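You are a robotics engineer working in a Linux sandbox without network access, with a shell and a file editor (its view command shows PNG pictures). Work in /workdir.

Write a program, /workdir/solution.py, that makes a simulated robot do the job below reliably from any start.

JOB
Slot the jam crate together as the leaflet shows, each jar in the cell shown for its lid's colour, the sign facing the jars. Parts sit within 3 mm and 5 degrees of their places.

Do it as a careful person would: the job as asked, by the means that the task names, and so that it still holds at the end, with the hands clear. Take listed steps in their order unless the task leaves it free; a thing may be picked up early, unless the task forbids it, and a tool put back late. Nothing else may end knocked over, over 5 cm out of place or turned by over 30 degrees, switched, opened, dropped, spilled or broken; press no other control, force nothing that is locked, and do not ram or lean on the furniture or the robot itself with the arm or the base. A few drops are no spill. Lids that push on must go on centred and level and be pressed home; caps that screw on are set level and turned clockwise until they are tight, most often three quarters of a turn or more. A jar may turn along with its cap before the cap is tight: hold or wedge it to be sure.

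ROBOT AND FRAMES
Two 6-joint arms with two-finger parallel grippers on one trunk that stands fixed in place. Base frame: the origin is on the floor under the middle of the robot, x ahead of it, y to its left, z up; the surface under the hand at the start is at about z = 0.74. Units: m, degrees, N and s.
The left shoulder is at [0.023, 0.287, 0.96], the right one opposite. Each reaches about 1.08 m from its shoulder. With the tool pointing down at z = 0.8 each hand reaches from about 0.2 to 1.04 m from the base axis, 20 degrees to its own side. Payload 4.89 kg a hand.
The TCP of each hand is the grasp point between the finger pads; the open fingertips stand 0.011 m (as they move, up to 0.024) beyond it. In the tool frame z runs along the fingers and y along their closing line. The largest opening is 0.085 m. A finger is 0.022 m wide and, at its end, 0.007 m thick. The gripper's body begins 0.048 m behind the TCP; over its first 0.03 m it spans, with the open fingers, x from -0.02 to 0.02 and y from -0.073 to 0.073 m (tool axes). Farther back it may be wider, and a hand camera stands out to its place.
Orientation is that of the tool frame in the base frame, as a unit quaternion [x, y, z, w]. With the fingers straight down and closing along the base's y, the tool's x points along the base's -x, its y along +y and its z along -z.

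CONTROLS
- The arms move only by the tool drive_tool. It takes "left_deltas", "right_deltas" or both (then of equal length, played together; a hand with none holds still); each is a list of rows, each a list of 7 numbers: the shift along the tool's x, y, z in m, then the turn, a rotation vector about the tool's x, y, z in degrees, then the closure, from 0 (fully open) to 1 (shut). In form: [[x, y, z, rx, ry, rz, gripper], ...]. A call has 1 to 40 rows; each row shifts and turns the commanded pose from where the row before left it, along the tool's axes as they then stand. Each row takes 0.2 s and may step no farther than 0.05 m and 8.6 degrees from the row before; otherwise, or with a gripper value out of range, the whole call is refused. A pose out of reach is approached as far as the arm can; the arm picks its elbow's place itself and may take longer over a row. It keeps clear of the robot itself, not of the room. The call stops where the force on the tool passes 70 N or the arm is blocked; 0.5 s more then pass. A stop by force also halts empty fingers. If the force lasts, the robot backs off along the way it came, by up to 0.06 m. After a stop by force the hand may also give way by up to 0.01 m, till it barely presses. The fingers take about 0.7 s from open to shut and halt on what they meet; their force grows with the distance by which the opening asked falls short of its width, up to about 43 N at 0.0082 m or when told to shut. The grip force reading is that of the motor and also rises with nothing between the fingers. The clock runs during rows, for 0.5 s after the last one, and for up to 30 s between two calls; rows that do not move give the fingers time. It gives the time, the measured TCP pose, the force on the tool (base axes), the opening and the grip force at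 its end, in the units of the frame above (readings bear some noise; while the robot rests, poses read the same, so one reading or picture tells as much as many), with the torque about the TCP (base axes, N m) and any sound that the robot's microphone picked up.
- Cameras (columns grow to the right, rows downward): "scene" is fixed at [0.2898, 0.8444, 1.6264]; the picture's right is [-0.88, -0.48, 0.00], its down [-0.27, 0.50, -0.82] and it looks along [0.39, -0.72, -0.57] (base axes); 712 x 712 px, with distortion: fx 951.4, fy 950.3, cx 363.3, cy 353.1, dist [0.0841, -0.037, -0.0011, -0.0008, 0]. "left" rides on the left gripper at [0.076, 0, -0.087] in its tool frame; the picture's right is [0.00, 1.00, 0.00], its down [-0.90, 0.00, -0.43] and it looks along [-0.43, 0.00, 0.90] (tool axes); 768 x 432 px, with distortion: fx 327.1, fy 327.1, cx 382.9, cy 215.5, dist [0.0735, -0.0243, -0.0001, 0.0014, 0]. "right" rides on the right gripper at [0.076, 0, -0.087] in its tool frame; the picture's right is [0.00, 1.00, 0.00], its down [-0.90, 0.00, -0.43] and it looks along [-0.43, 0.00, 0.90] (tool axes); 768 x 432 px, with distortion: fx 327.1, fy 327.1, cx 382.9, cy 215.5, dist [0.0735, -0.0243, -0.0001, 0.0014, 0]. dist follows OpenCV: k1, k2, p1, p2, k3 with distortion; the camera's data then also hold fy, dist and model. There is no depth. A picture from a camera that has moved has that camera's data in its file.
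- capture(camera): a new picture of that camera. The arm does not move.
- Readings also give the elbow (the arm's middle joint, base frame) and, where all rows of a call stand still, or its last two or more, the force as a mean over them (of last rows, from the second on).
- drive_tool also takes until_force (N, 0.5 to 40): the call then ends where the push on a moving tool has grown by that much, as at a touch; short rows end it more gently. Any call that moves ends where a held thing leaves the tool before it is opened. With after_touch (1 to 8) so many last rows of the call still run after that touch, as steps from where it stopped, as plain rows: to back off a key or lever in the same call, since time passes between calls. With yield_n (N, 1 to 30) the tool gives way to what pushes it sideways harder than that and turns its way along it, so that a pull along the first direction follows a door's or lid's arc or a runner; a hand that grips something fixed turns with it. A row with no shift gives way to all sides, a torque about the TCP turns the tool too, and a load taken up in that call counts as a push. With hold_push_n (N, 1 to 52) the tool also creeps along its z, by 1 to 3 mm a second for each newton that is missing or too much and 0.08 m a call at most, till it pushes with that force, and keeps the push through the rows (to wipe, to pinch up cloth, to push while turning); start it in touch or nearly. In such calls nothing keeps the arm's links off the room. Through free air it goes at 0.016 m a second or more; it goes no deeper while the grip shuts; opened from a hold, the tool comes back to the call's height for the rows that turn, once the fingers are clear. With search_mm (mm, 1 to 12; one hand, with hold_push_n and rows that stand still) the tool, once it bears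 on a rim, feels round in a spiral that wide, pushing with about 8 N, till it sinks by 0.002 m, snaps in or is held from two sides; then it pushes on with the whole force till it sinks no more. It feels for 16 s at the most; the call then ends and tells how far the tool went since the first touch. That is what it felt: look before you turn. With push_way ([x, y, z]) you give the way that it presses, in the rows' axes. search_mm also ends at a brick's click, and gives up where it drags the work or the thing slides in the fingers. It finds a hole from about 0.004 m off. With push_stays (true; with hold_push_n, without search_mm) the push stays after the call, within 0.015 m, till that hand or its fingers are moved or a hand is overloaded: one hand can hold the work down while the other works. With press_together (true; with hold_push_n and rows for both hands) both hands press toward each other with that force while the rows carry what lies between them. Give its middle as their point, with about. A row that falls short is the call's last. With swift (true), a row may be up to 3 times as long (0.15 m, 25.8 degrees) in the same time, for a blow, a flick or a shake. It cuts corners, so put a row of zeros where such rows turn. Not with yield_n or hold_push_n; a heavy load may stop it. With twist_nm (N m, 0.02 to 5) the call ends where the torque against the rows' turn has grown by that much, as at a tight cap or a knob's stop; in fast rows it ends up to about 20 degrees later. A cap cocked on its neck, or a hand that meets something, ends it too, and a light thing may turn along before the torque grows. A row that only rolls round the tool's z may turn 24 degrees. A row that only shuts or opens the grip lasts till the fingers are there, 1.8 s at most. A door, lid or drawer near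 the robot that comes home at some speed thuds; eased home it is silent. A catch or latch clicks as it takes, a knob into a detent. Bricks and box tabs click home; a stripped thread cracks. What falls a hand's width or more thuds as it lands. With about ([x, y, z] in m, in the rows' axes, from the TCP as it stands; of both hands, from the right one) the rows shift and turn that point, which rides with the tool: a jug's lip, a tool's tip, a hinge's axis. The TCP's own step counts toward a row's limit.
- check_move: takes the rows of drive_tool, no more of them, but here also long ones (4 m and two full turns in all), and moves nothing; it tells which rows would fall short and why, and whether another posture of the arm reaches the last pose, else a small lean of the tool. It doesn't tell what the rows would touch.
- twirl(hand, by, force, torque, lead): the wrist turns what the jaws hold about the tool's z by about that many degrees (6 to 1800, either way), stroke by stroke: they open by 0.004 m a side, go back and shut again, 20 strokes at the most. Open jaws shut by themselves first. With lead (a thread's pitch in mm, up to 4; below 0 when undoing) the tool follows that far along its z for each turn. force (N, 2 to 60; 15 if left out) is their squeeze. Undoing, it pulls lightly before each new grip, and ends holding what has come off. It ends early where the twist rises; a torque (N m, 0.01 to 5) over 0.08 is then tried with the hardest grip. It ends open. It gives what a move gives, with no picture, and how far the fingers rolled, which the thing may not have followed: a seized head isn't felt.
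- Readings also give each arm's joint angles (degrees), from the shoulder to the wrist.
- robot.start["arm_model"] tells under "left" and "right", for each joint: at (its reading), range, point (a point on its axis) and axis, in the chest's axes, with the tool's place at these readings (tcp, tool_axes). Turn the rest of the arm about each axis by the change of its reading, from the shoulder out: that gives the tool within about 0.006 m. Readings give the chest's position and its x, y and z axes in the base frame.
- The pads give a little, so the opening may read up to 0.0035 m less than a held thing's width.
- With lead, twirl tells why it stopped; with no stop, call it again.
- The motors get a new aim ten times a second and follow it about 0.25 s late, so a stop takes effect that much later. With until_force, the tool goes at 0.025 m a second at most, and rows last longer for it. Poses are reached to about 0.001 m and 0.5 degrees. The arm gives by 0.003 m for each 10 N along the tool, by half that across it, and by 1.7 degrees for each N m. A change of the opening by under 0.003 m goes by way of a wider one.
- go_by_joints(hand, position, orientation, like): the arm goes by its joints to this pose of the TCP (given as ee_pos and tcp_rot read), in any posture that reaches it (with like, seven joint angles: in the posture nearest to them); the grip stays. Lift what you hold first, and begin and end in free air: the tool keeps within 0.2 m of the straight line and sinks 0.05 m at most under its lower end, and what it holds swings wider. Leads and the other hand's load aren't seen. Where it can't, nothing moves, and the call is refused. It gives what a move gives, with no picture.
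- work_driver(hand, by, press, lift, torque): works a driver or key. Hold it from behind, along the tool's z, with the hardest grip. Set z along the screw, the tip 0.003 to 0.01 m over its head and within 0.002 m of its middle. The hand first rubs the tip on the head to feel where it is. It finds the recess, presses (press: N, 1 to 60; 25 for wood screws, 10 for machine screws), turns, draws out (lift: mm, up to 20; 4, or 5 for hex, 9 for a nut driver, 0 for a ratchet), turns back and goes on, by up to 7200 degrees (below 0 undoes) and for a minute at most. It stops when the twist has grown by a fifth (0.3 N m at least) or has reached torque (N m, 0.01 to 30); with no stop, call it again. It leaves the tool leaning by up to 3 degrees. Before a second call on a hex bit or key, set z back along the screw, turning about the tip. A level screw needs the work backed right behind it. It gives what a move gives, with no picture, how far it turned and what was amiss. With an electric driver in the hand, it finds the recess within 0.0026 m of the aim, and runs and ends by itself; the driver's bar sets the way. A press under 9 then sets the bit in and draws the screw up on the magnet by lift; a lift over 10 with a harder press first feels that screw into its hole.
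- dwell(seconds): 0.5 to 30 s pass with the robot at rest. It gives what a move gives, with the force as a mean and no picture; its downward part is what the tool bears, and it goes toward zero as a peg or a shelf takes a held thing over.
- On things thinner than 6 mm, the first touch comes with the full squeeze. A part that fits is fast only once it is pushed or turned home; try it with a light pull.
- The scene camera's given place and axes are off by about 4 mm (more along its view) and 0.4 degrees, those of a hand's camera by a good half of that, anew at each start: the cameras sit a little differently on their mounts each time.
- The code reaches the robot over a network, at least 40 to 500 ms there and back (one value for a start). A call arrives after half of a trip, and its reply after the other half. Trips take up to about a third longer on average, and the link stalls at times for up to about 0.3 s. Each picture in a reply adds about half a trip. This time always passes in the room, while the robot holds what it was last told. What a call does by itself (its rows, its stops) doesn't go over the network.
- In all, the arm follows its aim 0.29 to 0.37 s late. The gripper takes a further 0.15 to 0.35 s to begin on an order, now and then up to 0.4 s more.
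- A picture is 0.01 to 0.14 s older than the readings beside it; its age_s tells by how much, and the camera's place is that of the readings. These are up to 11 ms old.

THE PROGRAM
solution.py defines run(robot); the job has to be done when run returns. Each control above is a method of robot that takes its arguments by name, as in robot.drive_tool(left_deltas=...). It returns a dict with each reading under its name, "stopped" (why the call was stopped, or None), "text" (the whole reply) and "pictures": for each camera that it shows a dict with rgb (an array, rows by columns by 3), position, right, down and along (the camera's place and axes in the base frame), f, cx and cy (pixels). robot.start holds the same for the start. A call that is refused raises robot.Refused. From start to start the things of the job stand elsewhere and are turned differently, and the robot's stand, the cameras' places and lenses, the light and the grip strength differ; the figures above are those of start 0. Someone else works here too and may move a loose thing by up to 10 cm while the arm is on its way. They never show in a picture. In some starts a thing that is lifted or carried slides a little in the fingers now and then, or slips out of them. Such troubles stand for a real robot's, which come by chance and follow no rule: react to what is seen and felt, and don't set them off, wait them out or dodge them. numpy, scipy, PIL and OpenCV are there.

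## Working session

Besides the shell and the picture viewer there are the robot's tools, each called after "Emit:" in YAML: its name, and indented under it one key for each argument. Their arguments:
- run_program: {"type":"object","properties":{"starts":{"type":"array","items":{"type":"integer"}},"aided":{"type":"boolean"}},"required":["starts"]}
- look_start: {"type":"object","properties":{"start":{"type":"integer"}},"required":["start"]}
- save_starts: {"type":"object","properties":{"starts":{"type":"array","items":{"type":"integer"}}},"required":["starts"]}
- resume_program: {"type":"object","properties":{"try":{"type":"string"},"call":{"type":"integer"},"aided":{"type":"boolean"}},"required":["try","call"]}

Start 0 reads:
t: 0.0
left_ee_pos: [0.5406, 0.1483, 1.0777]
left_tcp_rot: [0.0, 1.0, 0.0, 0.0]
left_contact_force: [0.2, 0.0, -0.8]
left_moment: [0.01, -0.02, 0.0]
left_grip_width: 0.0852
left_grip_force: 0.0
left_joint angles: [15.4, 6.5, 0.0, 92.6, 99.2, 90.0, 15.4]
left_elbow: [0.1053, 0.4027, 1.3827]
right_ee_pos: [0.5756, -0.3002, 0.9914]
right_tcp_rot: [0.0, 1.0, 0.0, 0.0]
right_contact_force: [-0.4, -0.5, -1.0]
right_moment: [-0.01, 0.01, -0.01]
right_grip_width: 0.0853
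right_grip_force: 0.1
right_joint angles: [-1.6, 6.6, 0.0, 105.6, 112.3, 90.0, -1.6]
right_elbow: [0.1082, -0.4137, 1.3799]
chest position: [-0.0001, 0.0001, 0.96]
chest axes: [[1.0, 0.0, 0.0], [0.0, 1.0, 0.0], [0.0, 0.0, 1.0]]
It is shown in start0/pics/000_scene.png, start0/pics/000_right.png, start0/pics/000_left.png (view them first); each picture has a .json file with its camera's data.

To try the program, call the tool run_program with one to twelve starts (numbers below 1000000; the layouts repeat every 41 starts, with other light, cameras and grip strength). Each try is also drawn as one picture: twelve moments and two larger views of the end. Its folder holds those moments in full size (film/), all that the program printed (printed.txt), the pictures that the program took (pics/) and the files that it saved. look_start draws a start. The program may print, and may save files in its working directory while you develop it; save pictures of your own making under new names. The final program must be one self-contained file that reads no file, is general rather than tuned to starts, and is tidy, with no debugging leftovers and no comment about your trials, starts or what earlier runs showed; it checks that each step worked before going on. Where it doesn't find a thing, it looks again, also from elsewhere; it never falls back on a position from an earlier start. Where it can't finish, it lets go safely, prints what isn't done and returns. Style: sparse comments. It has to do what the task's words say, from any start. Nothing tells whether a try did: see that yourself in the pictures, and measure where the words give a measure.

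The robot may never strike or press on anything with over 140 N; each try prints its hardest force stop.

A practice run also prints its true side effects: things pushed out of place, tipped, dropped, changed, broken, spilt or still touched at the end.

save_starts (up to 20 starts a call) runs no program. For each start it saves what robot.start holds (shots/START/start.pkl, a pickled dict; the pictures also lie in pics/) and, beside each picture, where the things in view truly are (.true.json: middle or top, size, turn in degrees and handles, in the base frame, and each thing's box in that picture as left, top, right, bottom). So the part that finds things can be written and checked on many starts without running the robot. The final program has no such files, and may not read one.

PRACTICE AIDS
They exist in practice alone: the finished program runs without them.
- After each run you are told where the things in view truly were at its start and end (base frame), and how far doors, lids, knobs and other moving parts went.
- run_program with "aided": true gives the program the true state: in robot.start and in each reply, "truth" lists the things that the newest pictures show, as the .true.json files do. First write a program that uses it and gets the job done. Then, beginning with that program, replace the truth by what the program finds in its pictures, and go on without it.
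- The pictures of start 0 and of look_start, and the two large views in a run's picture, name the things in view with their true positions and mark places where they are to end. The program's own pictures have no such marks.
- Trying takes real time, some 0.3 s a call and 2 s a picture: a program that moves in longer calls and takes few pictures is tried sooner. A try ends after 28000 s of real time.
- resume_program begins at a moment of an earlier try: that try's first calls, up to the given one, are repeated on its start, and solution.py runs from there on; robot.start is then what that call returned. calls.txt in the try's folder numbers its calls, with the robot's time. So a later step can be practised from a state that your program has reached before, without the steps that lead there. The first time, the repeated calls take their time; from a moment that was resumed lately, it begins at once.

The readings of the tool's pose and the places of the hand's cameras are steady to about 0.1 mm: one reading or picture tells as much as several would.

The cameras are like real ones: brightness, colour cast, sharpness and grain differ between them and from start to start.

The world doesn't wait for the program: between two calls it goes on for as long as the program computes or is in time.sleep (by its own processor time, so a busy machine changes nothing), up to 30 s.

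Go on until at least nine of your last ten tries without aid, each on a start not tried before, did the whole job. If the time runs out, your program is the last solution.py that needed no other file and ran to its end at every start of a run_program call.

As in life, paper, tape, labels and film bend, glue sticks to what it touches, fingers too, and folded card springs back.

```bash
cd /workdir; ls -laR . | head -50; cat start0/pics/*.json; nproc; free -g; python3 -c "import cv2, numpy, scipy; print(cv2.__version__, numpy.__version__, scipy.__version__)"
```

```text
.:
total 16
drwxr-xr-x  4 agent agent 4096 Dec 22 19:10 .
drwxr-xr-x 22 root  root  4096 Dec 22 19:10 ..
drwxr-xr-x  2 agent agent 4096 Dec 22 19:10 pics
drwxr-xr-x  3 agent agent 4096 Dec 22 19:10 start0

./pics:
total 8
drwxr-xr-x 2 agent agent 4096 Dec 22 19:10 .
drwxr-xr-x 4 agent agent 4096 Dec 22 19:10 ..

./start0:
total 12
drwxr-xr-x 3 agent agent 4096 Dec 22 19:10 .
drwxr-xr-x 4 agent agent 4096 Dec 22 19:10 ..
drwxr-xr-x 2 agent agent 4096 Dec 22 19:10 pics

./start0/pics:
total 1604
drwxr-xr-x 2 agent agent   4096 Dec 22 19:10 .
drwxr-xr-x 3 agent agent   4096 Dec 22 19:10 ..
-rw-r--r-- 1 agent agent    275 Jan  1  1970 000_left.json
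-rw-r--r-- 1 agent agent 461485 Jan  1  1970 000_left.png
-rw-r--r-- 1 agent agent    273 Jan  1  1970 000_right.json
-rw-r--r-- 1 agent agent 446717 Jan  1  1970 000_right.png
-rw-r--r-- 1 agent agent    278 Jan  1  1970 000_scene.json
-rw-r--r-- 1 agent agent 704576 Jan  1  1970 000_scene.png
{"position": [0.4649, 0.1488, 1.1651], "right": [-0.0008, 1.0, -0.0006], "down": [0.9025, 0.001, 0.4307], "along": [0.4307, -0.0002, -0.9025], "f": 327.1, "cx": 382.9, "cy": 215.5, "fy": 327.1, "dist": [0.0735, -0.0243, -0.0001, 0.0014, 0], "model": "radial", "age_s": 0.045}{"position": [0.4994, -0.3008, 1.0791], "right": [-0.0004, 1.0, -0.0002], "down": [0.9027, 0.0005, 0.4305], "along": [0.4305, 0.0, -0.9027], "f": 327.1, "cx": 382.9, "cy": 215.5, "fy": 327.1, "dist": [0.0735, -0.0243, -0.0001, 0.0014, 0], "model": "radial", "age_s": 0.017}{"position": [0.2898, 0.8444, 1.6264], "right": [-0.8787, -0.4774, 0.0], "down": [-0.2743, 0.5049, -0.8184], "along": [0.3907, -0.7191, -0.5746], "f": 951.4, "cx": 363.3, "cy": 353.1, "fy": 950.3, "dist": [0.0841, -0.037, -0.0011, -0.0008, 0], "model": "radial", "age_s": 0.023}2
               total        used        free      shared  buff/cache   available
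Mem:               3           0           3           0           0           3
Swap:              0           0           0
4.12.0 2.3.5 1.16.1
```

View /workdir/start0/pics/000_scene.png

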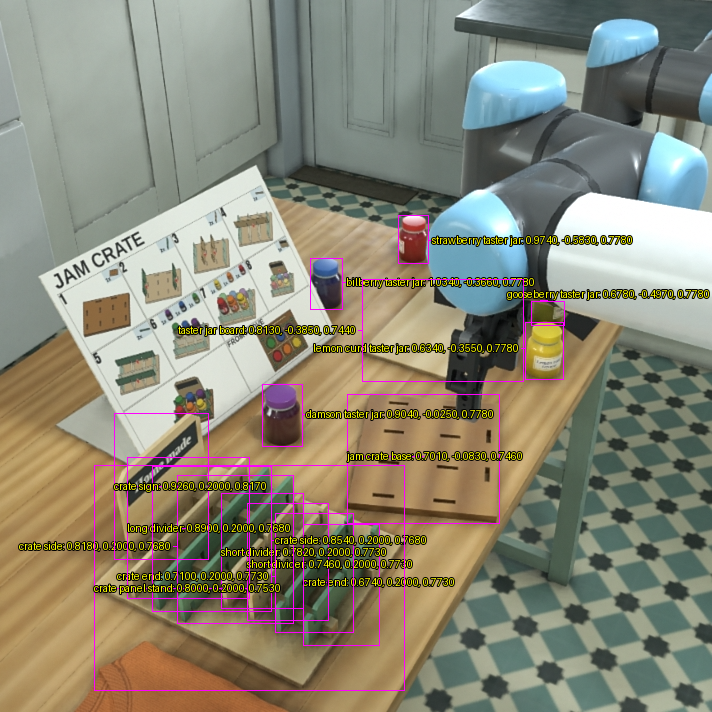

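View /workdir/start0/pics/000_right.png

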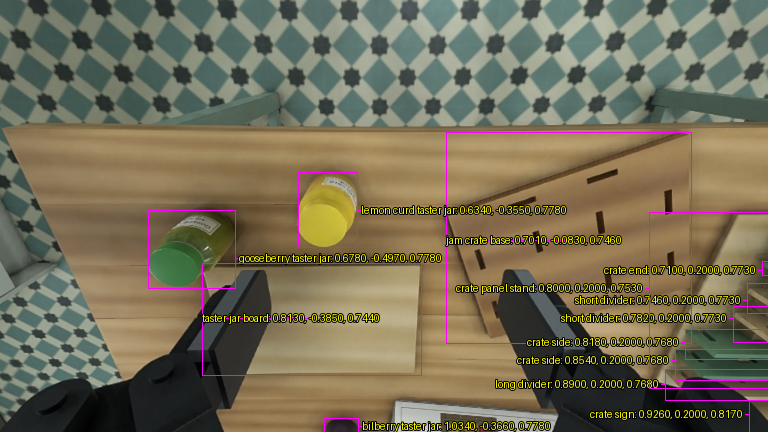

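View /workdir/start0/pics/000_left.png

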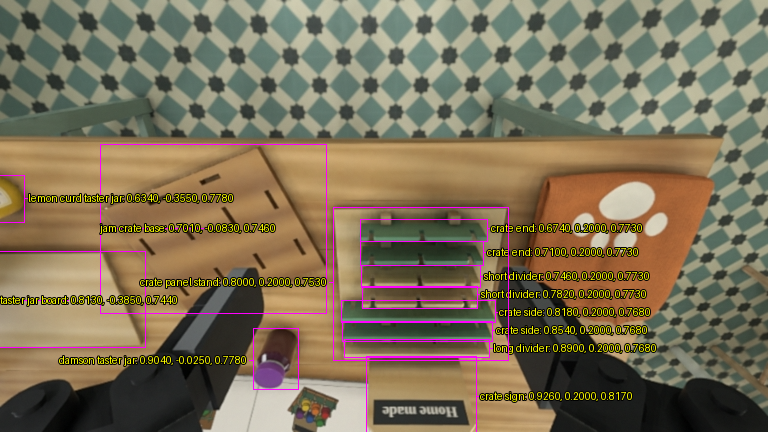

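Emit:
save_starts:
  starts: [0,1,2,3,4,5,6,7,8,9,10,11,12,13,14,15,16,17,18,19]

```text
shots/0: start.pkl, pics/000_scene.true.json, pics/000_right.true.json, pics/000_left.true.json
shots/1: start.pkl, pics/000_scene.true.json, pics/000_right.true.json, pics/000_left.true.json
shots/2: start.pkl, pics/000_scene.true.json, pics/000_right.true.json, pics/000_left.true.json
shots/3: start.pkl, pics/000_scene.true.json, pics/000_right.true.json, pics/000_left.true.json
shots/4: start.pkl, pics/000_scene.true.json, pics/000_right.true.json, pics/000_left.true.json
shots/5: start.pkl, pics/000_scene.true.json, pics/000_right.true.json, pics/000_left.true.json
shots/6: start.pkl, pics/000_scene.true.json, pics/000_right.true.json, pics/000_left.true.json
shots/7: start.pkl, pics/000_scene.true.json, pics/000_right.true.json, pics/000_left.true.json
shots/8: start.pkl, pics/000_scene.true.json, pics/000_right.true.json, pics/000_left.true.json
shots/9: start.pkl, pics/000_scene.true.json, pics/000_right.true.json, pics/000_left.true.json
shots/10: start.pkl, pics/000_scene.true.json, pics/000_right.true.json, pics/000_left.true.json
shots/11: start.pkl, pics/000_scene.true.json, pics/000_right.true.json, pics/000_left.true.json
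shots/12: start.pkl, pics/000_scene.true.json, pics/000_right.true.json, pics/000_left.true.json
shots/13: start.pkl, pics/000_scene.true.json, pics/000_right.true.json, pics/000_left.true.json
shots/14: start.pkl, pics/000_scene.true.json, pics/000_right.true.json, pics/000_left.true.json
shots/15: start.pkl, pics/000_scene.true.json, pics/000_right.true.json, pics/000_left.true.json
shots/16: start.pkl, pics/000_scene.true.json, pics/000_right.true.json, pics/000_left.true.json
shots/17: start.pkl, pics/000_scene.true.json, pics/000_right.true.json, pics/000_left.true.json
shots/18: start.pkl, pics/000_scene.true.json, pics/000_right.true.json, pics/000_left.true.json
shots/19: start.pkl, pics/000_scene.true.json, pics/000_right.true.json, pics/000_left.true.json
```

Emit:
save_starts:
  starts: [20,21,22,23,24,25,26,27,28,29,30,31,32,33,34,35,36,37,38,39]

```text
shots/20: start.pkl, pics/000_scene.true.json, pics/000_right.true.json, pics/000_left.true.json
shots/21: start.pkl, pics/000_scene.true.json, pics/000_right.true.json, pics/000_left.true.json
shots/22: start.pkl, pics/000_scene.true.json, pics/000_right.true.json, pics/000_left.true.json
shots/23: start.pkl, pics/000_scene.true.json, pics/000_right.true.json, pics/000_left.true.json
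shots/24: start.pkl, pics/000_scene.true.json, pics/000_right.true.json, pics/000_left.true.json
shots/25: start.pkl, pics/000_scene.true.json, pics/000_right.true.json, pics/000_left.true.json
shots/26: start.pkl, pics/000_scene.true.json, pics/000_right.true.json, pics/000_left.true.json
shots/27: start.pkl, pics/000_scene.true.json, pics/000_right.true.json, pics/000_left.true.json
shots/28: start.pkl, pics/000_scene.true.json, pics/000_right.true.json, pics/000_left.true.json
shots/29: start.pkl, pics/000_scene.true.json, pics/000_right.true.json, pics/000_left.true.json
shots/30: start.pkl, pics/000_scene.true.json, pics/000_right.true.json, pics/000_left.true.json
shots/31: start.pkl, pics/000_scene.true.json, pics/000_right.true.json, pics/000_left.true.json
shots/32: start.pkl, pics/000_scene.true.json, pics/000_right.true.json, pics/000_left.true.json
shots/33: start.pkl, pics/000_scene.true.json, pics/000_right.true.json, pics/000_left.true.json
shots/34: start.pkl, pics/000_scene.true.json, pics/000_right.true.json, pics/000_left.true.json
shots/35: start.pkl, pics/000_scene.true.json, pics/000_right.true.json, pics/000_left.true.json
shots/36: start.pkl, pics/000_scene.true.json, pics/000_right.true.json, pics/000_left.true.json
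shots/37: start.pkl, pics/000_scene.true.json, pics/000_right.true.json, pics/000_left.true.json
shots/38: start.pkl, pics/000_scene.true.json, pics/000_right.true.json, pics/000_left.true.json
shots/39: start.pkl, pics/000_scene.true.json, pics/000_right.true.json, pics/000_left.true.json
```

```bash
cd /workdir; ls shots/0 shots/0/pics; cat shots/0/pics/000_scene.true.json; echo; python3 -c "
import pickle
d=pickle.load(open('shots/0/start.pkl','rb'))
for k,v in d.items():
    if k=='pictures':
        for c,p in v.items(): print(c,{a:(b if a!='rgb' else b.shape) for a,b in p.items()})
    else: print(k,':',v)
"
```

```text
shots/0:
pics
start.pkl

shots/0/pics:
000_left.json
000_left.png
000_left.true.json
000_right.json
000_right.png
000_right.true.json
000_scene.json
000_scene.png
000_scene.true.json
{"time_s": 0.0, "things": [{"name": "jam crate base", "centre": [0.701, -0.083, 0.746], "size": [0.236, 0.193, 0.012], "yaw": 111.0, "tilt": 0, "foot_top_z": [0.74, 0.752], "box": [347, 394, 499, 523]}, {"name": "crate end", "centre": [0.674, 0.2, 0.773], "size": [0.162, 0.006, 0.051], "yaw": -90.0, "tilt": 0, "foot_top_z": [0.748, 0.799], "box": [303, 524, 379, 645]}, {"name": "short divider", "centre": [0.746, 0.2, 0.773], "size": [0.162, 0.006, 0.051], "yaw": -90.0, "tilt": 0, "foot_top_z": [0.748, 0.799], "box": [247, 503, 328, 620]}, {"name": "short divider", "centre": [0.782, 0.2, 0.773], "size": [0.162, 0.006, 0.051], "yaw": -90.0, "tilt": 0, "foot_top_z": [0.748, 0.799], "box": [221, 493, 303, 608]}, {"name": "crate end", "centre": [0.71, 0.2, 0.773], "size": [0.162, 0.006, 0.051], "yaw": -90.0, "tilt": 0, "foot_top_z": [0.748, 0.799], "box": [275, 513, 353, 632]}, {"name": "crate side", "centre": [0.818, 0.2, 0.768], "size": [0.228, 0.006, 0.04], "yaw": -90.0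, "tilt": 0, "foot_top_z": [0.748, 0.788], "box": [177, 475, 293, 623]}, {"name": "long divider", "centre": [0.89, 0.2, 0.768], "size": [0.228, 0.006, 0.04], "yaw": -90.0, "tilt": 0, "foot_top_z": [0.748, 0.788], "box": [127, 457, 249, 598]}, {"name": "crate side", "centre": [0.854, 0.2, 0.768], "size": [0.228, 0.006, 0.04], "yaw": -90.0, "tilt": 0, "foot_top_z": [0.748, 0.788], "box": [152, 466, 271, 611]}, {"name": "crate sign", "centre": [0.926, 0.2, 0.817], "size": [0.15, 0.006, 0.138], "yaw": -90.0, "tilt": 0, "foot_top_z": [0.748, 0.886], "box": [114, 413, 208, 559]}, {"name": "strawberry taster jar", "centre": [0.974, -0.583, 0.778], "size": [0.054, 0.054, 0.076], "yaw": 111.0, "tilt": 0, "foot_top_z": [0.74, 0.816], "box": [398, 215, 428, 263]}, {"name": "lemon curd taster jar", "centre": [0.634, -0.355, 0.778], "size": [0.054, 0.054, 0.076], "yaw": -139.0, "tilt": 0, "foot_top_z": [0.74, 0.816], "box": [525, 322, 563, 379]}, {"name": "gooseberry taster jar", "centre": [0.678, -0.497, 0.778], "size": [0.054, 0.054, 0.076], "yaw": -88.0, "tilt": 0, "foot_top_z": [0.74, 0.816], "box": [531, 301, 564, 325]}, {"name": "bilberry taster jar", "centre": [1.034, -0.366, 0.778], "size": [0.054, 0.054, 0.076], "yaw": 119.0, "tilt": 0, "foot_top_z": [0.74, 0.816], "box": [310, 258, 342, 309]}, {"name": "damson taster jar", "centre": [0.904, -0.025, 0.778], "size": [0.054, 0.054, 0.076], "yaw": 74.0, "tilt": 0, "foot_top_z": [0.74, 0.816], "box": [262, 384, 302, 446]}, {"name": "taster jar board", "centre": [0.813, -0.385, 0.744], "size": [0.26, 0.18, 0.008], "yaw": -90.0, "tilt": 0, "foot_top_z": [0.74, 0.748], "box": [362, 279, 523, 381]}, {"name": "crate panel stand", "centre": [0.8, 0.2, 0.753], "size": [0.24, 0.29, 0.026], "yaw": -90.0, "tilt": 0, "foot_top_z": [0.74, 0.766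], "box": [94, 465, 404, 690]}]}
stopped : None
text : t: 0.0
left_ee_pos: [0.5406, 0.1483, 1.0777]
left_tcp_rot: [0.0, 1.0, 0.0, 0.0]
left_contact_force: [0.2, 0.0, -0.8]
left_moment: [0.01, -0.02, 0.0]
left_grip_width: 0.0852
left_grip_force: 0.0
left_joint angles: [15.4, 6.5, 0.0, 92.6, 99.2, 90.0, 15.4]
left_elbow: [0.1053, 0.4027, 1.3827]
right_ee_pos: [0.5756, -0.3002, 0.9914]
right_tcp_rot: [0.0, 1.0, 0.0, 0.0]
right_contact_force: [-0.4, -0.5, -1.0]
right_moment: [-0.01, 0.01, -0.01]
right_grip_width: 0.0853
right_grip_force: 0.1
right_joint angles: [-1.6, 6.6, 0.0, 105.6, 112.3, 90.0, -1.6]
right_elbow: [0.1082, -0.4137, 1.3799]
chest position: [-0.0001, 0.0001, 0.96]
chest axes: [[1.0, 0.0, 0.0], [0.0, 1.0, 0.0], [0.0, 0.0, 1.0]]
t : 0.0
left_ee_pos : [0.5406, 0.1483, 1.0777]
left_tcp_rot : [0.0, 1.0, 0.0, 0.0]
left_contact_force : [0.2, 0.0, -0.8]
left_moment : [0.01, -0.02, 0.0]
left_grip_width : 0.0852
left_grip_force : 0.0
left_joint angles : [15.4, 6.5, 0.0, 92.6, 99.2, 90.0, 15.4]
left_elbow : [0.1053, 0.4027, 1.3827]
right_ee_pos : [0.5756, -0.3002, 0.9914]
right_tcp_rot : [0.0, 1.0, 0.0, 0.0]
right_contact_force : [-0.4, -0.5, -1.0]
right_moment : [-0.01, 0.01, -0.01]
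right_grip_width : 0.0853
right_grip_force : 0.1
right_joint angles : [-1.6, 6.6, 0.0, 105.6, 112.3, 90.0, -1.6]
right_elbow : [0.1082, -0.4137, 1.3799]
chest position : [-0.0001, 0.0001, 0.96]
chest axes : [[1.0, 0.0, 0.0], [0.0, 1.0, 0.0], [0.0, 0.0, 1.0]]
scene {'position': array([0.2898, 0.8444, 1.6264]), 'right': array([-0.8787, -0.4774,  0.    ]), 'down': array([-0.2743,  0.5049, -0.8184]), 'along': array([ 0.3907, -0.7191, -0.5746]), 'f': 951.4, 'cx': 363.3, 'cy': 353.1, 'fy': 950.3, 'dist': array([ 0.0841, -0.037 , -0.0011, -0.0008,  0.    ]), 'model': 'radial', 'age_s': 0.023, 'rgb': (712, 712, 3)}
right {'position': array([ 0.4994, -0.3008,  1.0791]), 'right': array([-4.e-04,  1.e+00, -2.e-04]), 'down': array([9.027e-01, 5.000e-04, 4.305e-01]), 'along': array([ 0.4305,  0.    , -0.9027]), 'f': 327.1, 'cx': 382.9, 'cy': 215.5, 'fy': 327.1, 'dist': array([ 0.0735, -0.0243, -0.0001,  0.0014,  0.    ]), 'model': 'radial', 'age_s': 0.017, 'rgb': (432, 768, 3)}
left {'position': array([0.4649, 0.1488, 1.1651]), 'right': array([-8.e-04,  1.e+00, -6.e-04]), 'down': array([0.9025, 0.001 , 0.4307]), 'along': array([ 4.307e-01, -2.000e-04, -9.025e-01]), 'f': 327.1, 'cx': 382.9, 'cy': 215.5, 'fy': 327.1, 'dist': array([ 0.0735, -0.0243, -0.0001,  0.0014,  0.    ]), 'model': 'radial', 'age_s': 0.045, 'rgb': (432, 768, 3)}
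arm_model : {'left': {'at': [15.42, 6.54, 0.0, 92.61, 99.17, 89.99, 15.44], 'range': [[-170.0, 170.0], [-95.0, 112.0], [0.0, 0.0], [2.0, 164.0], [-66.0, 273.0], [-170.0, 170.0], [-175.0, 175.0]], 'point': [[0.06, 0.42, 0.0], [0.0233, 0.287, 0.0], [0.0233, 0.287, 0.0], [0.1048, 0.4004, 0.4222], [0.4779, 0.2974, 0.3599], [0.4441, 0.175, 0.3599], [0.5405, 0.1484, 0.2599]], 'axis': [[0.0, 0.0, -1.0], [0.266, 0.964, 0.0], [0.0, 0.0, 0.0], [0.266, 0.964, 0.0], [-0.266, -0.964, 0.0], [0.964, -0.266, 0.0003], [-0.0002, 0.0003, 1.0]], 'slides': [False, False, False, False, False, False, False], 'tcp': [0.5406, 0.1483, 0.1179], 'tool_axes': [[-1.0, -0.0002, -0.0002], [-0.0002, 1.0, -0.0003], [0.0002, -0.0003, -1.0]]}, 'right': {'at': [-1.58, 6.64, 0.0, 105.65, 112.29, 90.0, -1.58], 'range': [[-170.0, 170.0], [-95.0, 112.0], [0.0, 0.0], [2.0, 164.0], [-66.0, 273.0], [-170.0, 170.0], [-175.0, 175.0]], 'point': [[0.06, -0.42, 0.0], [0.0638, -0.2821, 0.0], [0.0638, -0.2821, 0.0], [0.1093, -0.4144, 0.4221], [0.4719, -0.4244, 0.2735], [0.4754, -0.2974, 0.2735], [0.5754, -0.3002, 0.1735]], 'axis': [[0.0, 0.0, 1.0], [0.0276, 0.9996, 0.0], [0.0, 0.0, 0.0], [0.0276, 0.9996, 0.0], [-0.0276, -0.9996, 0.0], [-0.9996, 0.0276, -0.0001], [0.0001, 0.0, -1.0]], 'slides': [False, False, False, False, False, False, False], 'tcp': [0.5754, -0.3001, 0.0314], 'tool_axes': [[-1.0, 0.0001, -0.0001], [0.0001, 1.0, 0.0], [0.0001, 0.0, -1.0]]}}
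```

Emit:
save_starts:
  starts: [40,41]

```text
shots/40: start.pkl, pics/000_scene.true.json, pics/000_right.true.json, pics/000_left.true.json
shots/41: start.pkl, pics/000_scene.true.json, pics/000_right.true.json, pics/000_left.true.json
```

```bash
cd /workdir; mkdir -p view; python3 -c "
import cv2, numpy as np
for g in range(4):
    ims=[cv2.resize(cv2.imread(f'shots/{i}/pics/000_scene.png'),(500,500),interpolation=cv2.INTER_AREA) for i in range(g*9,g*9+9)]
    cv2.imwrite(f'view/m{g}.png',np.vstack([np.hstack(ims[j*3:j*3+3]) for j in range(3)]))
im=cv2.imread('shots/0/pics/000_scene.png')
cv2.imwrite('view/a.png',cv2.resize(im[150:480,20:360],None,fx=4,fy=4,interpolation=cv2.INTER_CUBIC))
cv2.imwrite('view/b.png',cv2.resize(im[380:700,80:520],None,fx=3,fy=3,interpolation=cv2.INTER_CUBIC))
"
```

```text
(no output)
```

View /workdir/view/a.png

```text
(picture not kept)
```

View /workdir/view/b.png

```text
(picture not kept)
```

View /workdir/view/m0.png

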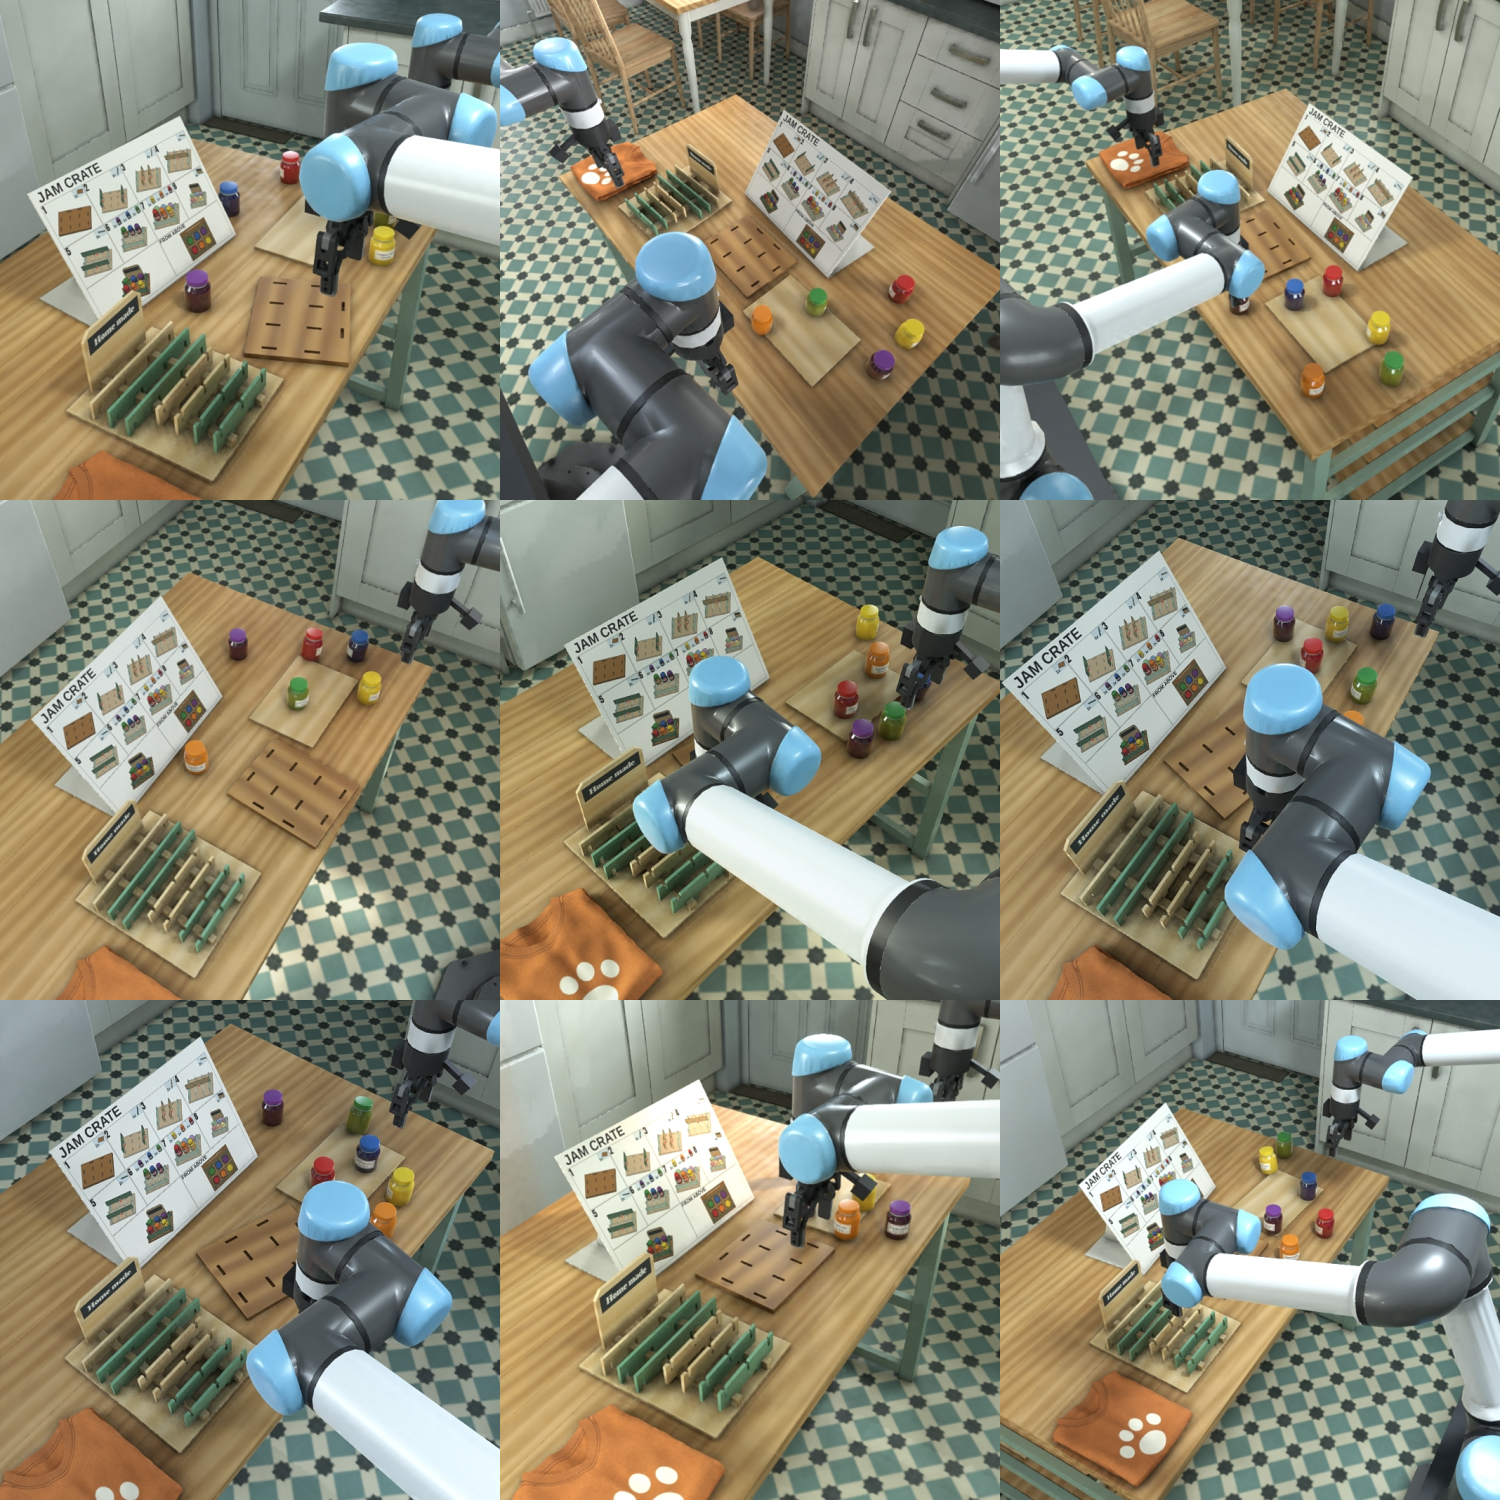

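```bash
cd /workdir; cat > tab.py <<'E'
import json,pickle,numpy as np,collections
for i in range(42):
    th={}
    for c in ('scene','left','right'):
        for t in json.load(open(f'shots/{i}/pics/000_{c}.true.json'))['things']:
            th[(t['name'],tuple(t['centre']))]=t
    d=pickle.load(open(f'shots/{i}/start.pkl','rb'))
    s=f'{i:2d} '
    for (n,c),t in sorted(th.items()):
        if n in('jam crate base','crate panel stand','crate sign','taster jar board'):
            s+=f"{n.split()[-1]} {c[0]:.3f},{c[1]:.3f},{c[2]:.3f} y{t['yaw']:.0f} | "
    s+=' '.join(f"{n[:3]}({c[0]:.2f},{c[1]:.2f},{c[2]:.3f},{t['tilt']})" for (n,c),t in sorted(th.items()) if n.endswith('jar'))
    print(s)
    oth=[(n,c) for (n,c) in th if not ('crate' in n or 'jar' in n or 'divider' in n)]
    if oth: print('   ',oth)
E
python3 tab.py
```

```text
 0 stand 0.800,0.200,0.753 y-90 | sign 0.926,0.200,0.817 y-90 | base 0.701,-0.083,0.746 y111 | board 0.813,-0.385,0.744 y-90 | bil(1.03,-0.37,0.778,0) dam(0.90,-0.03,0.778,0) goo(0.68,-0.50,0.778,0) lem(0.63,-0.35,0.778,0) str(0.97,-0.58,0.778,0)
 1 stand 0.801,0.392,0.753 y-87 | sign 0.927,0.399,0.817 y-87 | base 0.849,0.079,0.746 y-91 | apr(0.73,-0.13,0.786,0) bil(0.65,0.02,0.778,0) dam(0.87,-0.39,0.778,0) goo(0.87,-0.18,0.786,0) lem(0.98,-0.39,0.778,0) str(1.08,-0.30,0.778,0)
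 2 stand 0.800,0.400,0.753 y-90 | sign 0.926,0.400,0.817 y-90 | base 0.823,0.126,0.746 y-92 | apr(0.66,-0.34,0.778,0) bil(0.78,-0.10,0.786,0) dam(0.65,-0.03,0.778,0) goo(0.84,-0.41,0.778,0) lem(0.89,-0.31,0.786,0) str(0.89,-0.12,0.786,0)
 3 sign 0.976,0.350,0.817 y-90 | base 0.747,0.018,0.746 y-4 | board 0.855,-0.240,0.744 y-90 | apr(0.97,0.07,0.778,0) bil(0.81,-0.45,0.778,0) dam(1.09,-0.29,0.778,0) goo(0.86,-0.21,0.786,0) lem(0.72,-0.33,0.778,0) str(0.92,-0.39,0.782,11)
 4 stand 0.800,0.250,0.753 y-90 | sign 0.926,0.250,0.817 y-90 | base 0.846,-0.020,0.746 y-101 | apr(0.81,-0.44,0.786,0) bil(0.69,-0.44,0.782,11) dam(0.68,-0.21,0.778,0) goo(0.66,-0.30,0.778,0) lem(0.92,-0.55,0.778,0) str(0.78,-0.28,0.786,0)
 5 stand 0.800,0.300,0.753 y-90 | sign 0.926,0.300,0.817 y-90 | base 0.825,0.013,0.746 y74 | apr(0.63,-0.15,0.778,0) bil(0.69,-0.49,0.778,0) dam(0.90,-0.36,0.786,0) goo(0.65,-0.28,0.778,0) lem(0.79,-0.42,0.786,0) str(0.80,-0.29,0.786,0)
 6 sign 0.926,0.250,0.817 y-90 | base 0.785,-0.045,0.746 y-108 | board 0.805,-0.340,0.744 y-90 | apr(0.64,-0.25,0.778,0) bil(0.77,-0.39,0.786,0) dam(1.04,-0.39,0.778,0) goo(0.86,-0.49,0.783,13) lem(0.67,-0.36,0.778,0) str(0.81,-0.27,0.786,0)
 7 stand 0.800,0.350,0.753 y-90 | sign 0.926,0.350,0.817 y-90 | base 0.815,0.052,0.746 y-93 | board 0.805,-0.240,0.744 y-90 | apr(0.72,-0.13,0.786,0) bil(0.83,-0.15,0.786,0) dam(0.63,-0.19,0.778,0) lem(0.73,-0.24,0.786,0) str(0.88,-0.34,0.786,0)
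 8 stand 0.850,0.300,0.753 y-90 | sign 0.976,0.300,0.817 y-90 | base 0.883,0.015,0.746 y-89 | apr(0.71,-0.09,0.778,0) bil(0.79,-0.35,0.786,0) dam(0.81,-0.17,0.786,0) goo(0.96,-0.51,0.778,0) lem(0.96,-0.41,0.782,13) str(0.68,-0.23,0.778,0)
 9 sign 0.976,0.300,0.817 y-90 | base 0.740,0.002,0.746 y-84 | apr(0.71,-0.20,0.778,0) bil(0.82,-0.25,0.786,0) dam(1.08,-0.37,0.778,0) goo(0.69,-0.39,0.778,0) lem(0.94,-0.44,0.782,13) str(0.81,-0.36,0.786,0)
10 sign 0.916,0.276,0.817 y-99 | base 0.847,0.002,0.746 y-90 | board 0.805,-0.290,0.744 y-90 | apr(0.92,-0.49,0.778,0) bil(0.65,-0.06,0.778,0) dam(0.92,-0.20,0.782,10) goo(0.66,-0.29,0.778,0) lem(0.78,-0.48,0.778,0) str(0.64,-0.17,0.778,0)
11 sign 0.926,0.250,0.817 y-90 | base 0.849,-0.020,0.746 y-99 | board 0.805,-0.340,0.744 y-90 | apr(0.72,-0.22,0.786,0) bil(0.94,-0.25,0.778,0) dam(0.63,-0.23,0.778,0) goo(0.66,-0.44,0.778,0) lem(0.79,-0.49,0.782,12) str(0.82,-0.21,0.786,0)
12 sign 0.926,0.200,0.817 y-90 | base 0.744,-0.078,0.746 y-151 | board 0.805,-0.390,0.744 y-90 | apr(0.69,-0.39,0.782,10) bil(0.82,-0.60,0.778,0) dam(0.94,-0.32,0.778,0) goo(0.79,-0.45,0.786,0) lem(0.66,-0.47,0.778,0) str(1.02,-0.42,0.778,0)
13 sign 0.977,0.230,0.817 y-90 | base 0.896,-0.064,0.746 y-83 | board 0.859,-0.394,0.744 y-89 | apr(0.67,-0.10,0.778,0) bil(0.68,-0.48,0.778,0) dam(0.94,-0.30,0.786,0) goo(0.93,-0.40,0.786,0) lem(1.01,-0.57,0.778,0) str(0.72,-0.24,0.778,0)
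14 stand 0.850,0.400,0.753 y-90 | sign 0.976,0.400,0.817 y-90 | base 0.888,0.149,0.746 y175 | apr(0.70,0.08,0.778,0) bil(0.88,-0.20,0.786,0) dam(1.11,-0.30,0.778,0) goo(0.79,-0.35,0.782,11) lem(0.78,-0.09,0.786,0) str(0.91,-0.05,0.784,18)
15 stand 0.800,0.250,0.753 y-90 | sign 0.926,0.250,0.817 y-90 | base 0.813,-0.007,0.746 y-89 | apr(0.74,-0.55,0.778,0) bil(0.62,-0.34,0.778,0) dam(0.63,-0.15,0.778,0) goo(0.65,-0.24,0.778,0) lem(0.90,-0.53,0.778,0) str(0.84,-0.39,0.786,0)
16 stand 0.800,0.400,0.753 y-90 | sign 0.926,0.400,0.817 y-90 | base 0.818,0.129,0.746 y-98 | apr(0.64,-0.01,0.778,0) bil(0.64,-0.11,0.778,0) dam(0.73,-0.08,0.786,0) goo(0.72,-0.29,0.786,0) lem(1.01,-0.29,0.778,0) str(0.79,-0.22,0.786,0)
17 sign 0.926,0.250,0.817 y-90 | base 0.825,-0.051,0.746 y-99 | board 0.805,-0.340,0.744 y-90 | apr(0.76,-0.32,0.786,0) bil(0.64,-0.16,0.778,0) dam(0.67,-0.36,0.778,0) goo(1.00,-0.34,0.778,0) lem(0.89,-0.35,0.786,0) str(0.91,-0.56,0.778,0)
18 stand 0.799,0.192,0.753 y-93 | sign 0.925,0.185,0.817 y-93 | base 0.834,-0.078,0.746 y-91 | apr(0.97,-0.35,0.778,0) bil(0.86,-0.42,0.786,0) dam(0.64,-0.20,0.778,0) goo(0.69,-0.47,0.778,0) lem(0.78,-0.46,0.786,0) str(0.88,-0.57,0.778,0)
19 stand 0.800,0.350,0.753 y-90 | sign 0.926,0.350,0.817 y-90 | base 0.717,0.060,0.746 y6 | apr(0.90,0.06,0.778,0) bil(0.64,-0.30,0.778,0) dam(0.81,-0.43,0.778,0) goo(0.85,-0.24,0.786,0) lem(0.73,-0.12,0.786,0) str(0.94,-0.25,0.778,0)
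20 stand 0.800,0.305,0.753 y-89 | sign 0.926,0.306,0.817 y-89 | base 0.819,0.010,0.746 y-88 | apr(0.76,-0.50,0.778,0) bil(0.89,-0.38,0.786,0) dam(0.96,-0.48,0.778,0) goo(0.64,-0.12,0.778,0) lem(0.78,-0.38,0.786,0) str(0.91,-0.22,0.783,15)
21 sign 0.976,0.250,0.817 y-90 | base 0.741,-0.013,0.746 y-98 | board 0.855,-0.340,0.744 y-90 | apr(0.89,-0.21,0.786,0) bil(0.71,-0.30,0.778,0) dam(0.72,-0.43,0.778,0) goo(0.84,-0.35,0.786,0) lem(0.89,-0.53,0.778,0) str(0.96,-0.10,0.778,0)
22 sign 0.926,0.300,0.817 y-90 | base 0.751,0.013,0.746 y-32 | board 0.805,-0.290,0.744 y-90 | apr(1.03,-0.29,0.778,0) bil(0.77,-0.43,0.783,16) dam(0.68,-0.45,0.778,0) goo(0.64,-0.28,0.778,0) lem(0.74,-0.18,0.786,0) str(0.81,-0.32,0.786,0)
23 sign 0.926,0.400,0.817 y-90 | base 0.816,0.110,0.746 y-90 | board 0.805,-0.190,0.744 y-90 | apr(0.63,0.06,0.778,0) bil(0.65,-0.20,0.778,0) dam(0.66,-0.07,0.778,0) goo(0.73,-0.33,0.783,17) lem(0.86,-0.33,0.783,17) str(0.93,-0.06,0.778,0)
24 stand 0.793,0.289,0.753 y-95 | sign 0.918,0.279,0.817 y-95 | base 0.753,0.006,0.746 y4 | apr(0.82,-0.17,0.786,0) bil(0.91,-0.20,0.783,16) dam(1.09,-0.37,0.778,0) goo(0.84,-0.49,0.778,0) lem(0.66,-0.43,0.778,0) str(0.86,-0.36,0.786,0)
25 stand 0.800,0.300,0.753 y-90 | sign 0.926,0.300,0.817 y-90 | base 0.813,-0.010,0.746 y0 | apr(0.66,-0.17,0.778,0) bil(0.78,-0.29,0.786,0) dam(0.77,-0.20,0.786,0) goo(0.82,-0.38,0.786,0) lem(0.65,-0.33,0.778,0) str(0.92,-0.29,0.782,11)
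26 stand 0.850,0.350,0.753 y-90 | sign 0.976,0.350,0.817 y-90 | base 0.878,0.072,0.746 y81 | apr(0.82,-0.21,0.786,0) bil(0.69,-0.25,0.778,0) dam(1.05,-0.37,0.778,0) goo(0.90,-0.31,0.786,0) lem(0.68,-0.40,0.778,0) str(1.03,-0.26,0.778,0)
27 sign 0.926,0.300,0.817 y-90 | base 0.822,0.034,0.746 y96 | board 0.814,-0.299,0.744 y-91 | apr(0.66,-0.02,0.778,0) bil(0.75,-0.24,0.786,0) dam(0.87,-0.15,0.783,14) goo(0.67,-0.34,0.778,0) lem(0.88,-0.50,0.778,0) str(1.02,-0.37,0.778,0)
28 sign 0.927,0.304,0.817 y-88 | base 0.826,-0.001,0.746 y-80 | board 0.805,-0.290,0.744 y-90 | apr(0.94,-0.48,0.778,0) bil(0.98,-0.33,0.778,0) dam(0.65,-0.15,0.778,0) goo(0.66,-0.36,0.778,0) lem(0.79,-0.28,0.786,0) str(0.75,-0.43,0.784,20)
29 sign 0.925,0.365,0.817 y-93 | base 0.683,0.075,0.746 y84 | board 0.798,-0.236,0.744 y-93 | apr(0.87,0.15,0.778,0) bil(0.73,-0.38,0.783,14) dam(0.94,0.05,0.778,0) goo(0.97,-0.43,0.778,0) lem(0.63,-0.35,0.778,0) str(0.68,-0.14,0.778,0)
30 sign 0.926,0.400,0.817 y-90 | base 0.846,0.095,0.746 y-84 | board 0.805,-0.190,0.744 y-90 | apr(0.65,0.09,0.778,0) bil(0.64,-0.05,0.778,0) dam(0.76,-0.10,0.786,0) goo(0.79,-0.39,0.778,0) lem(0.67,-0.37,0.778,0) str(0.64,-0.14,0.778,0)
31 stand 0.800,0.300,0.753 y-90 | sign 0.926,0.300,0.817 y-90 | base 0.828,-0.009,0.746 y-79 | apr(1.01,-0.26,0.778,0) bil(0.62,-0.02,0.778,0) dam(0.66,-0.34,0.778,0) goo(0.85,-0.35,0.786,0) lem(0.85,-0.50,0.778,0) str(0.93,-0.36,0.778,0)
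32 stand 0.800,0.350,0.753 y-90 | sign 0.926,0.350,0.817 y-90 | base 0.824,0.072,0.746 y-93 | apr(0.88,-0.43,0.778,0) bil(0.72,-0.25,0.786,0) dam(0.64,-0.07,0.778,0) goo(0.70,-0.34,0.783,13) lem(0.83,-0.12,0.786,0) str(0.94,-0.30,0.778,0)
33 stand 0.800,0.400,0.753 y-90 | sign 0.926,0.400,0.817 y-90 | base 0.832,0.093,0.746 y-89 | apr(0.61,0.11,0.778,0) bil(0.77,-0.09,0.786,0) dam(0.94,-0.24,0.778,0) goo(0.66,-0.04,0.778,0) lem(0.75,-0.20,0.786,0) str(0.91,-0.38,0.778,0)
34 sign 0.926,0.400,0.817 y-90 | base 0.738,0.108,0.746 y48 | board 0.805,-0.190,0.744 y-90 | apr(0.76,-0.16,0.786,0) bil(0.66,-0.11,0.778,0) dam(1.06,-0.18,0.778,0) goo(0.95,-0.40,0.778,0) lem(0.66,-0.28,0.778,0) str(0.85,-0.14,0.786,0)
35 sign 0.977,0.392,0.817 y-88 | base 0.829,0.123,0.746 y-10 | board 0.858,-0.175,0.744 y-91 | apr(0.79,-0.13,0.786,0) bil(0.81,-0.25,0.786,0) dam(0.94,-0.06,0.786,0) goo(0.70,-0.25,0.778,0) lem(0.96,-0.27,0.783,16) str(0.95,-0.40,0.778,0)
36 stand 0.850,0.300,0.753 y-90 | sign 0.976,0.300,0.817 y-90 | base 0.785,0.012,0.746 y3 | apr(0.69,-0.38,0.778,0) bil(0.90,-0.27,0.786,0) dam(0.68,-0.24,0.778,0) goo(0.70,-0.16,0.778,0) lem(0.99,-0.48,0.778,0) str(0.99,-0.34,0.778,0)
37 stand 0.800,0.200,0.753 y-90 | sign 0.926,0.200,0.817 y-90 | base 0.808,-0.095,0.746 y-95 | apr(0.66,-0.40,0.778,0) bil(0.77,-0.43,0.786,0) dam(0.64,-0.12,0.778,0) goo(1.09,-0.48,0.778,0) lem(0.92,-0.28,0.782,12) str(0.86,-0.53,0.784,17)
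38 stand 0.800,0.300,0.753 y-90 | sign 0.926,0.300,0.817 y-90 | base 0.765,0.062,0.746 y179 | apr(0.61,-0.09,0.778,0) bil(0.84,-0.27,0.786,0) dam(0.70,-0.20,0.783,14) goo(0.94,-0.26,0.778,0) lem(1.03,-0.44,0.778,0) str(0.69,-0.39,0.786,0)
39 sign 0.976,0.200,0.817 y-90 | base 0.881,-0.094,0.746 y-84 | board 0.889,-0.396,0.744 y-85 | apr(0.68,-0.26,0.778,0) bil(0.72,-0.18,0.778,0) dam(0.84,-0.29,0.786,0) goo(0.68,-0.41,0.778,0) lem(0.99,-0.30,0.783,14) str(0.98,-0.48,0.786,0)
40 stand 0.850,0.350,0.753 y-90 | sign 0.976,0.350,0.817 y-90 | base 0.772,0.068,0.746 y100 | apr(0.69,-0.31,0.778,0) bil(0.71,-0.12,0.778,0) dam(0.94,0.10,0.778,0) goo(0.82,-0.13,0.786,0) lem(1.06,-0.24,0.778,0) str(0.94,-0.34,0.786,0)
41 sign 0.926,0.200,0.817 y-90 | base 0.701,-0.083,0.746 y111 | board 0.813,-0.385,0.744 y-90 | apr(0.79,-0.50,0.786,0) bil(1.03,-0.37,0.778,0) dam(0.90,-0.03,0.778,0) goo(0.68,-0.50,0.778,0) lem(0.63,-0.35,0.778,0) str(0.97,-0.58,0.778,0)
```

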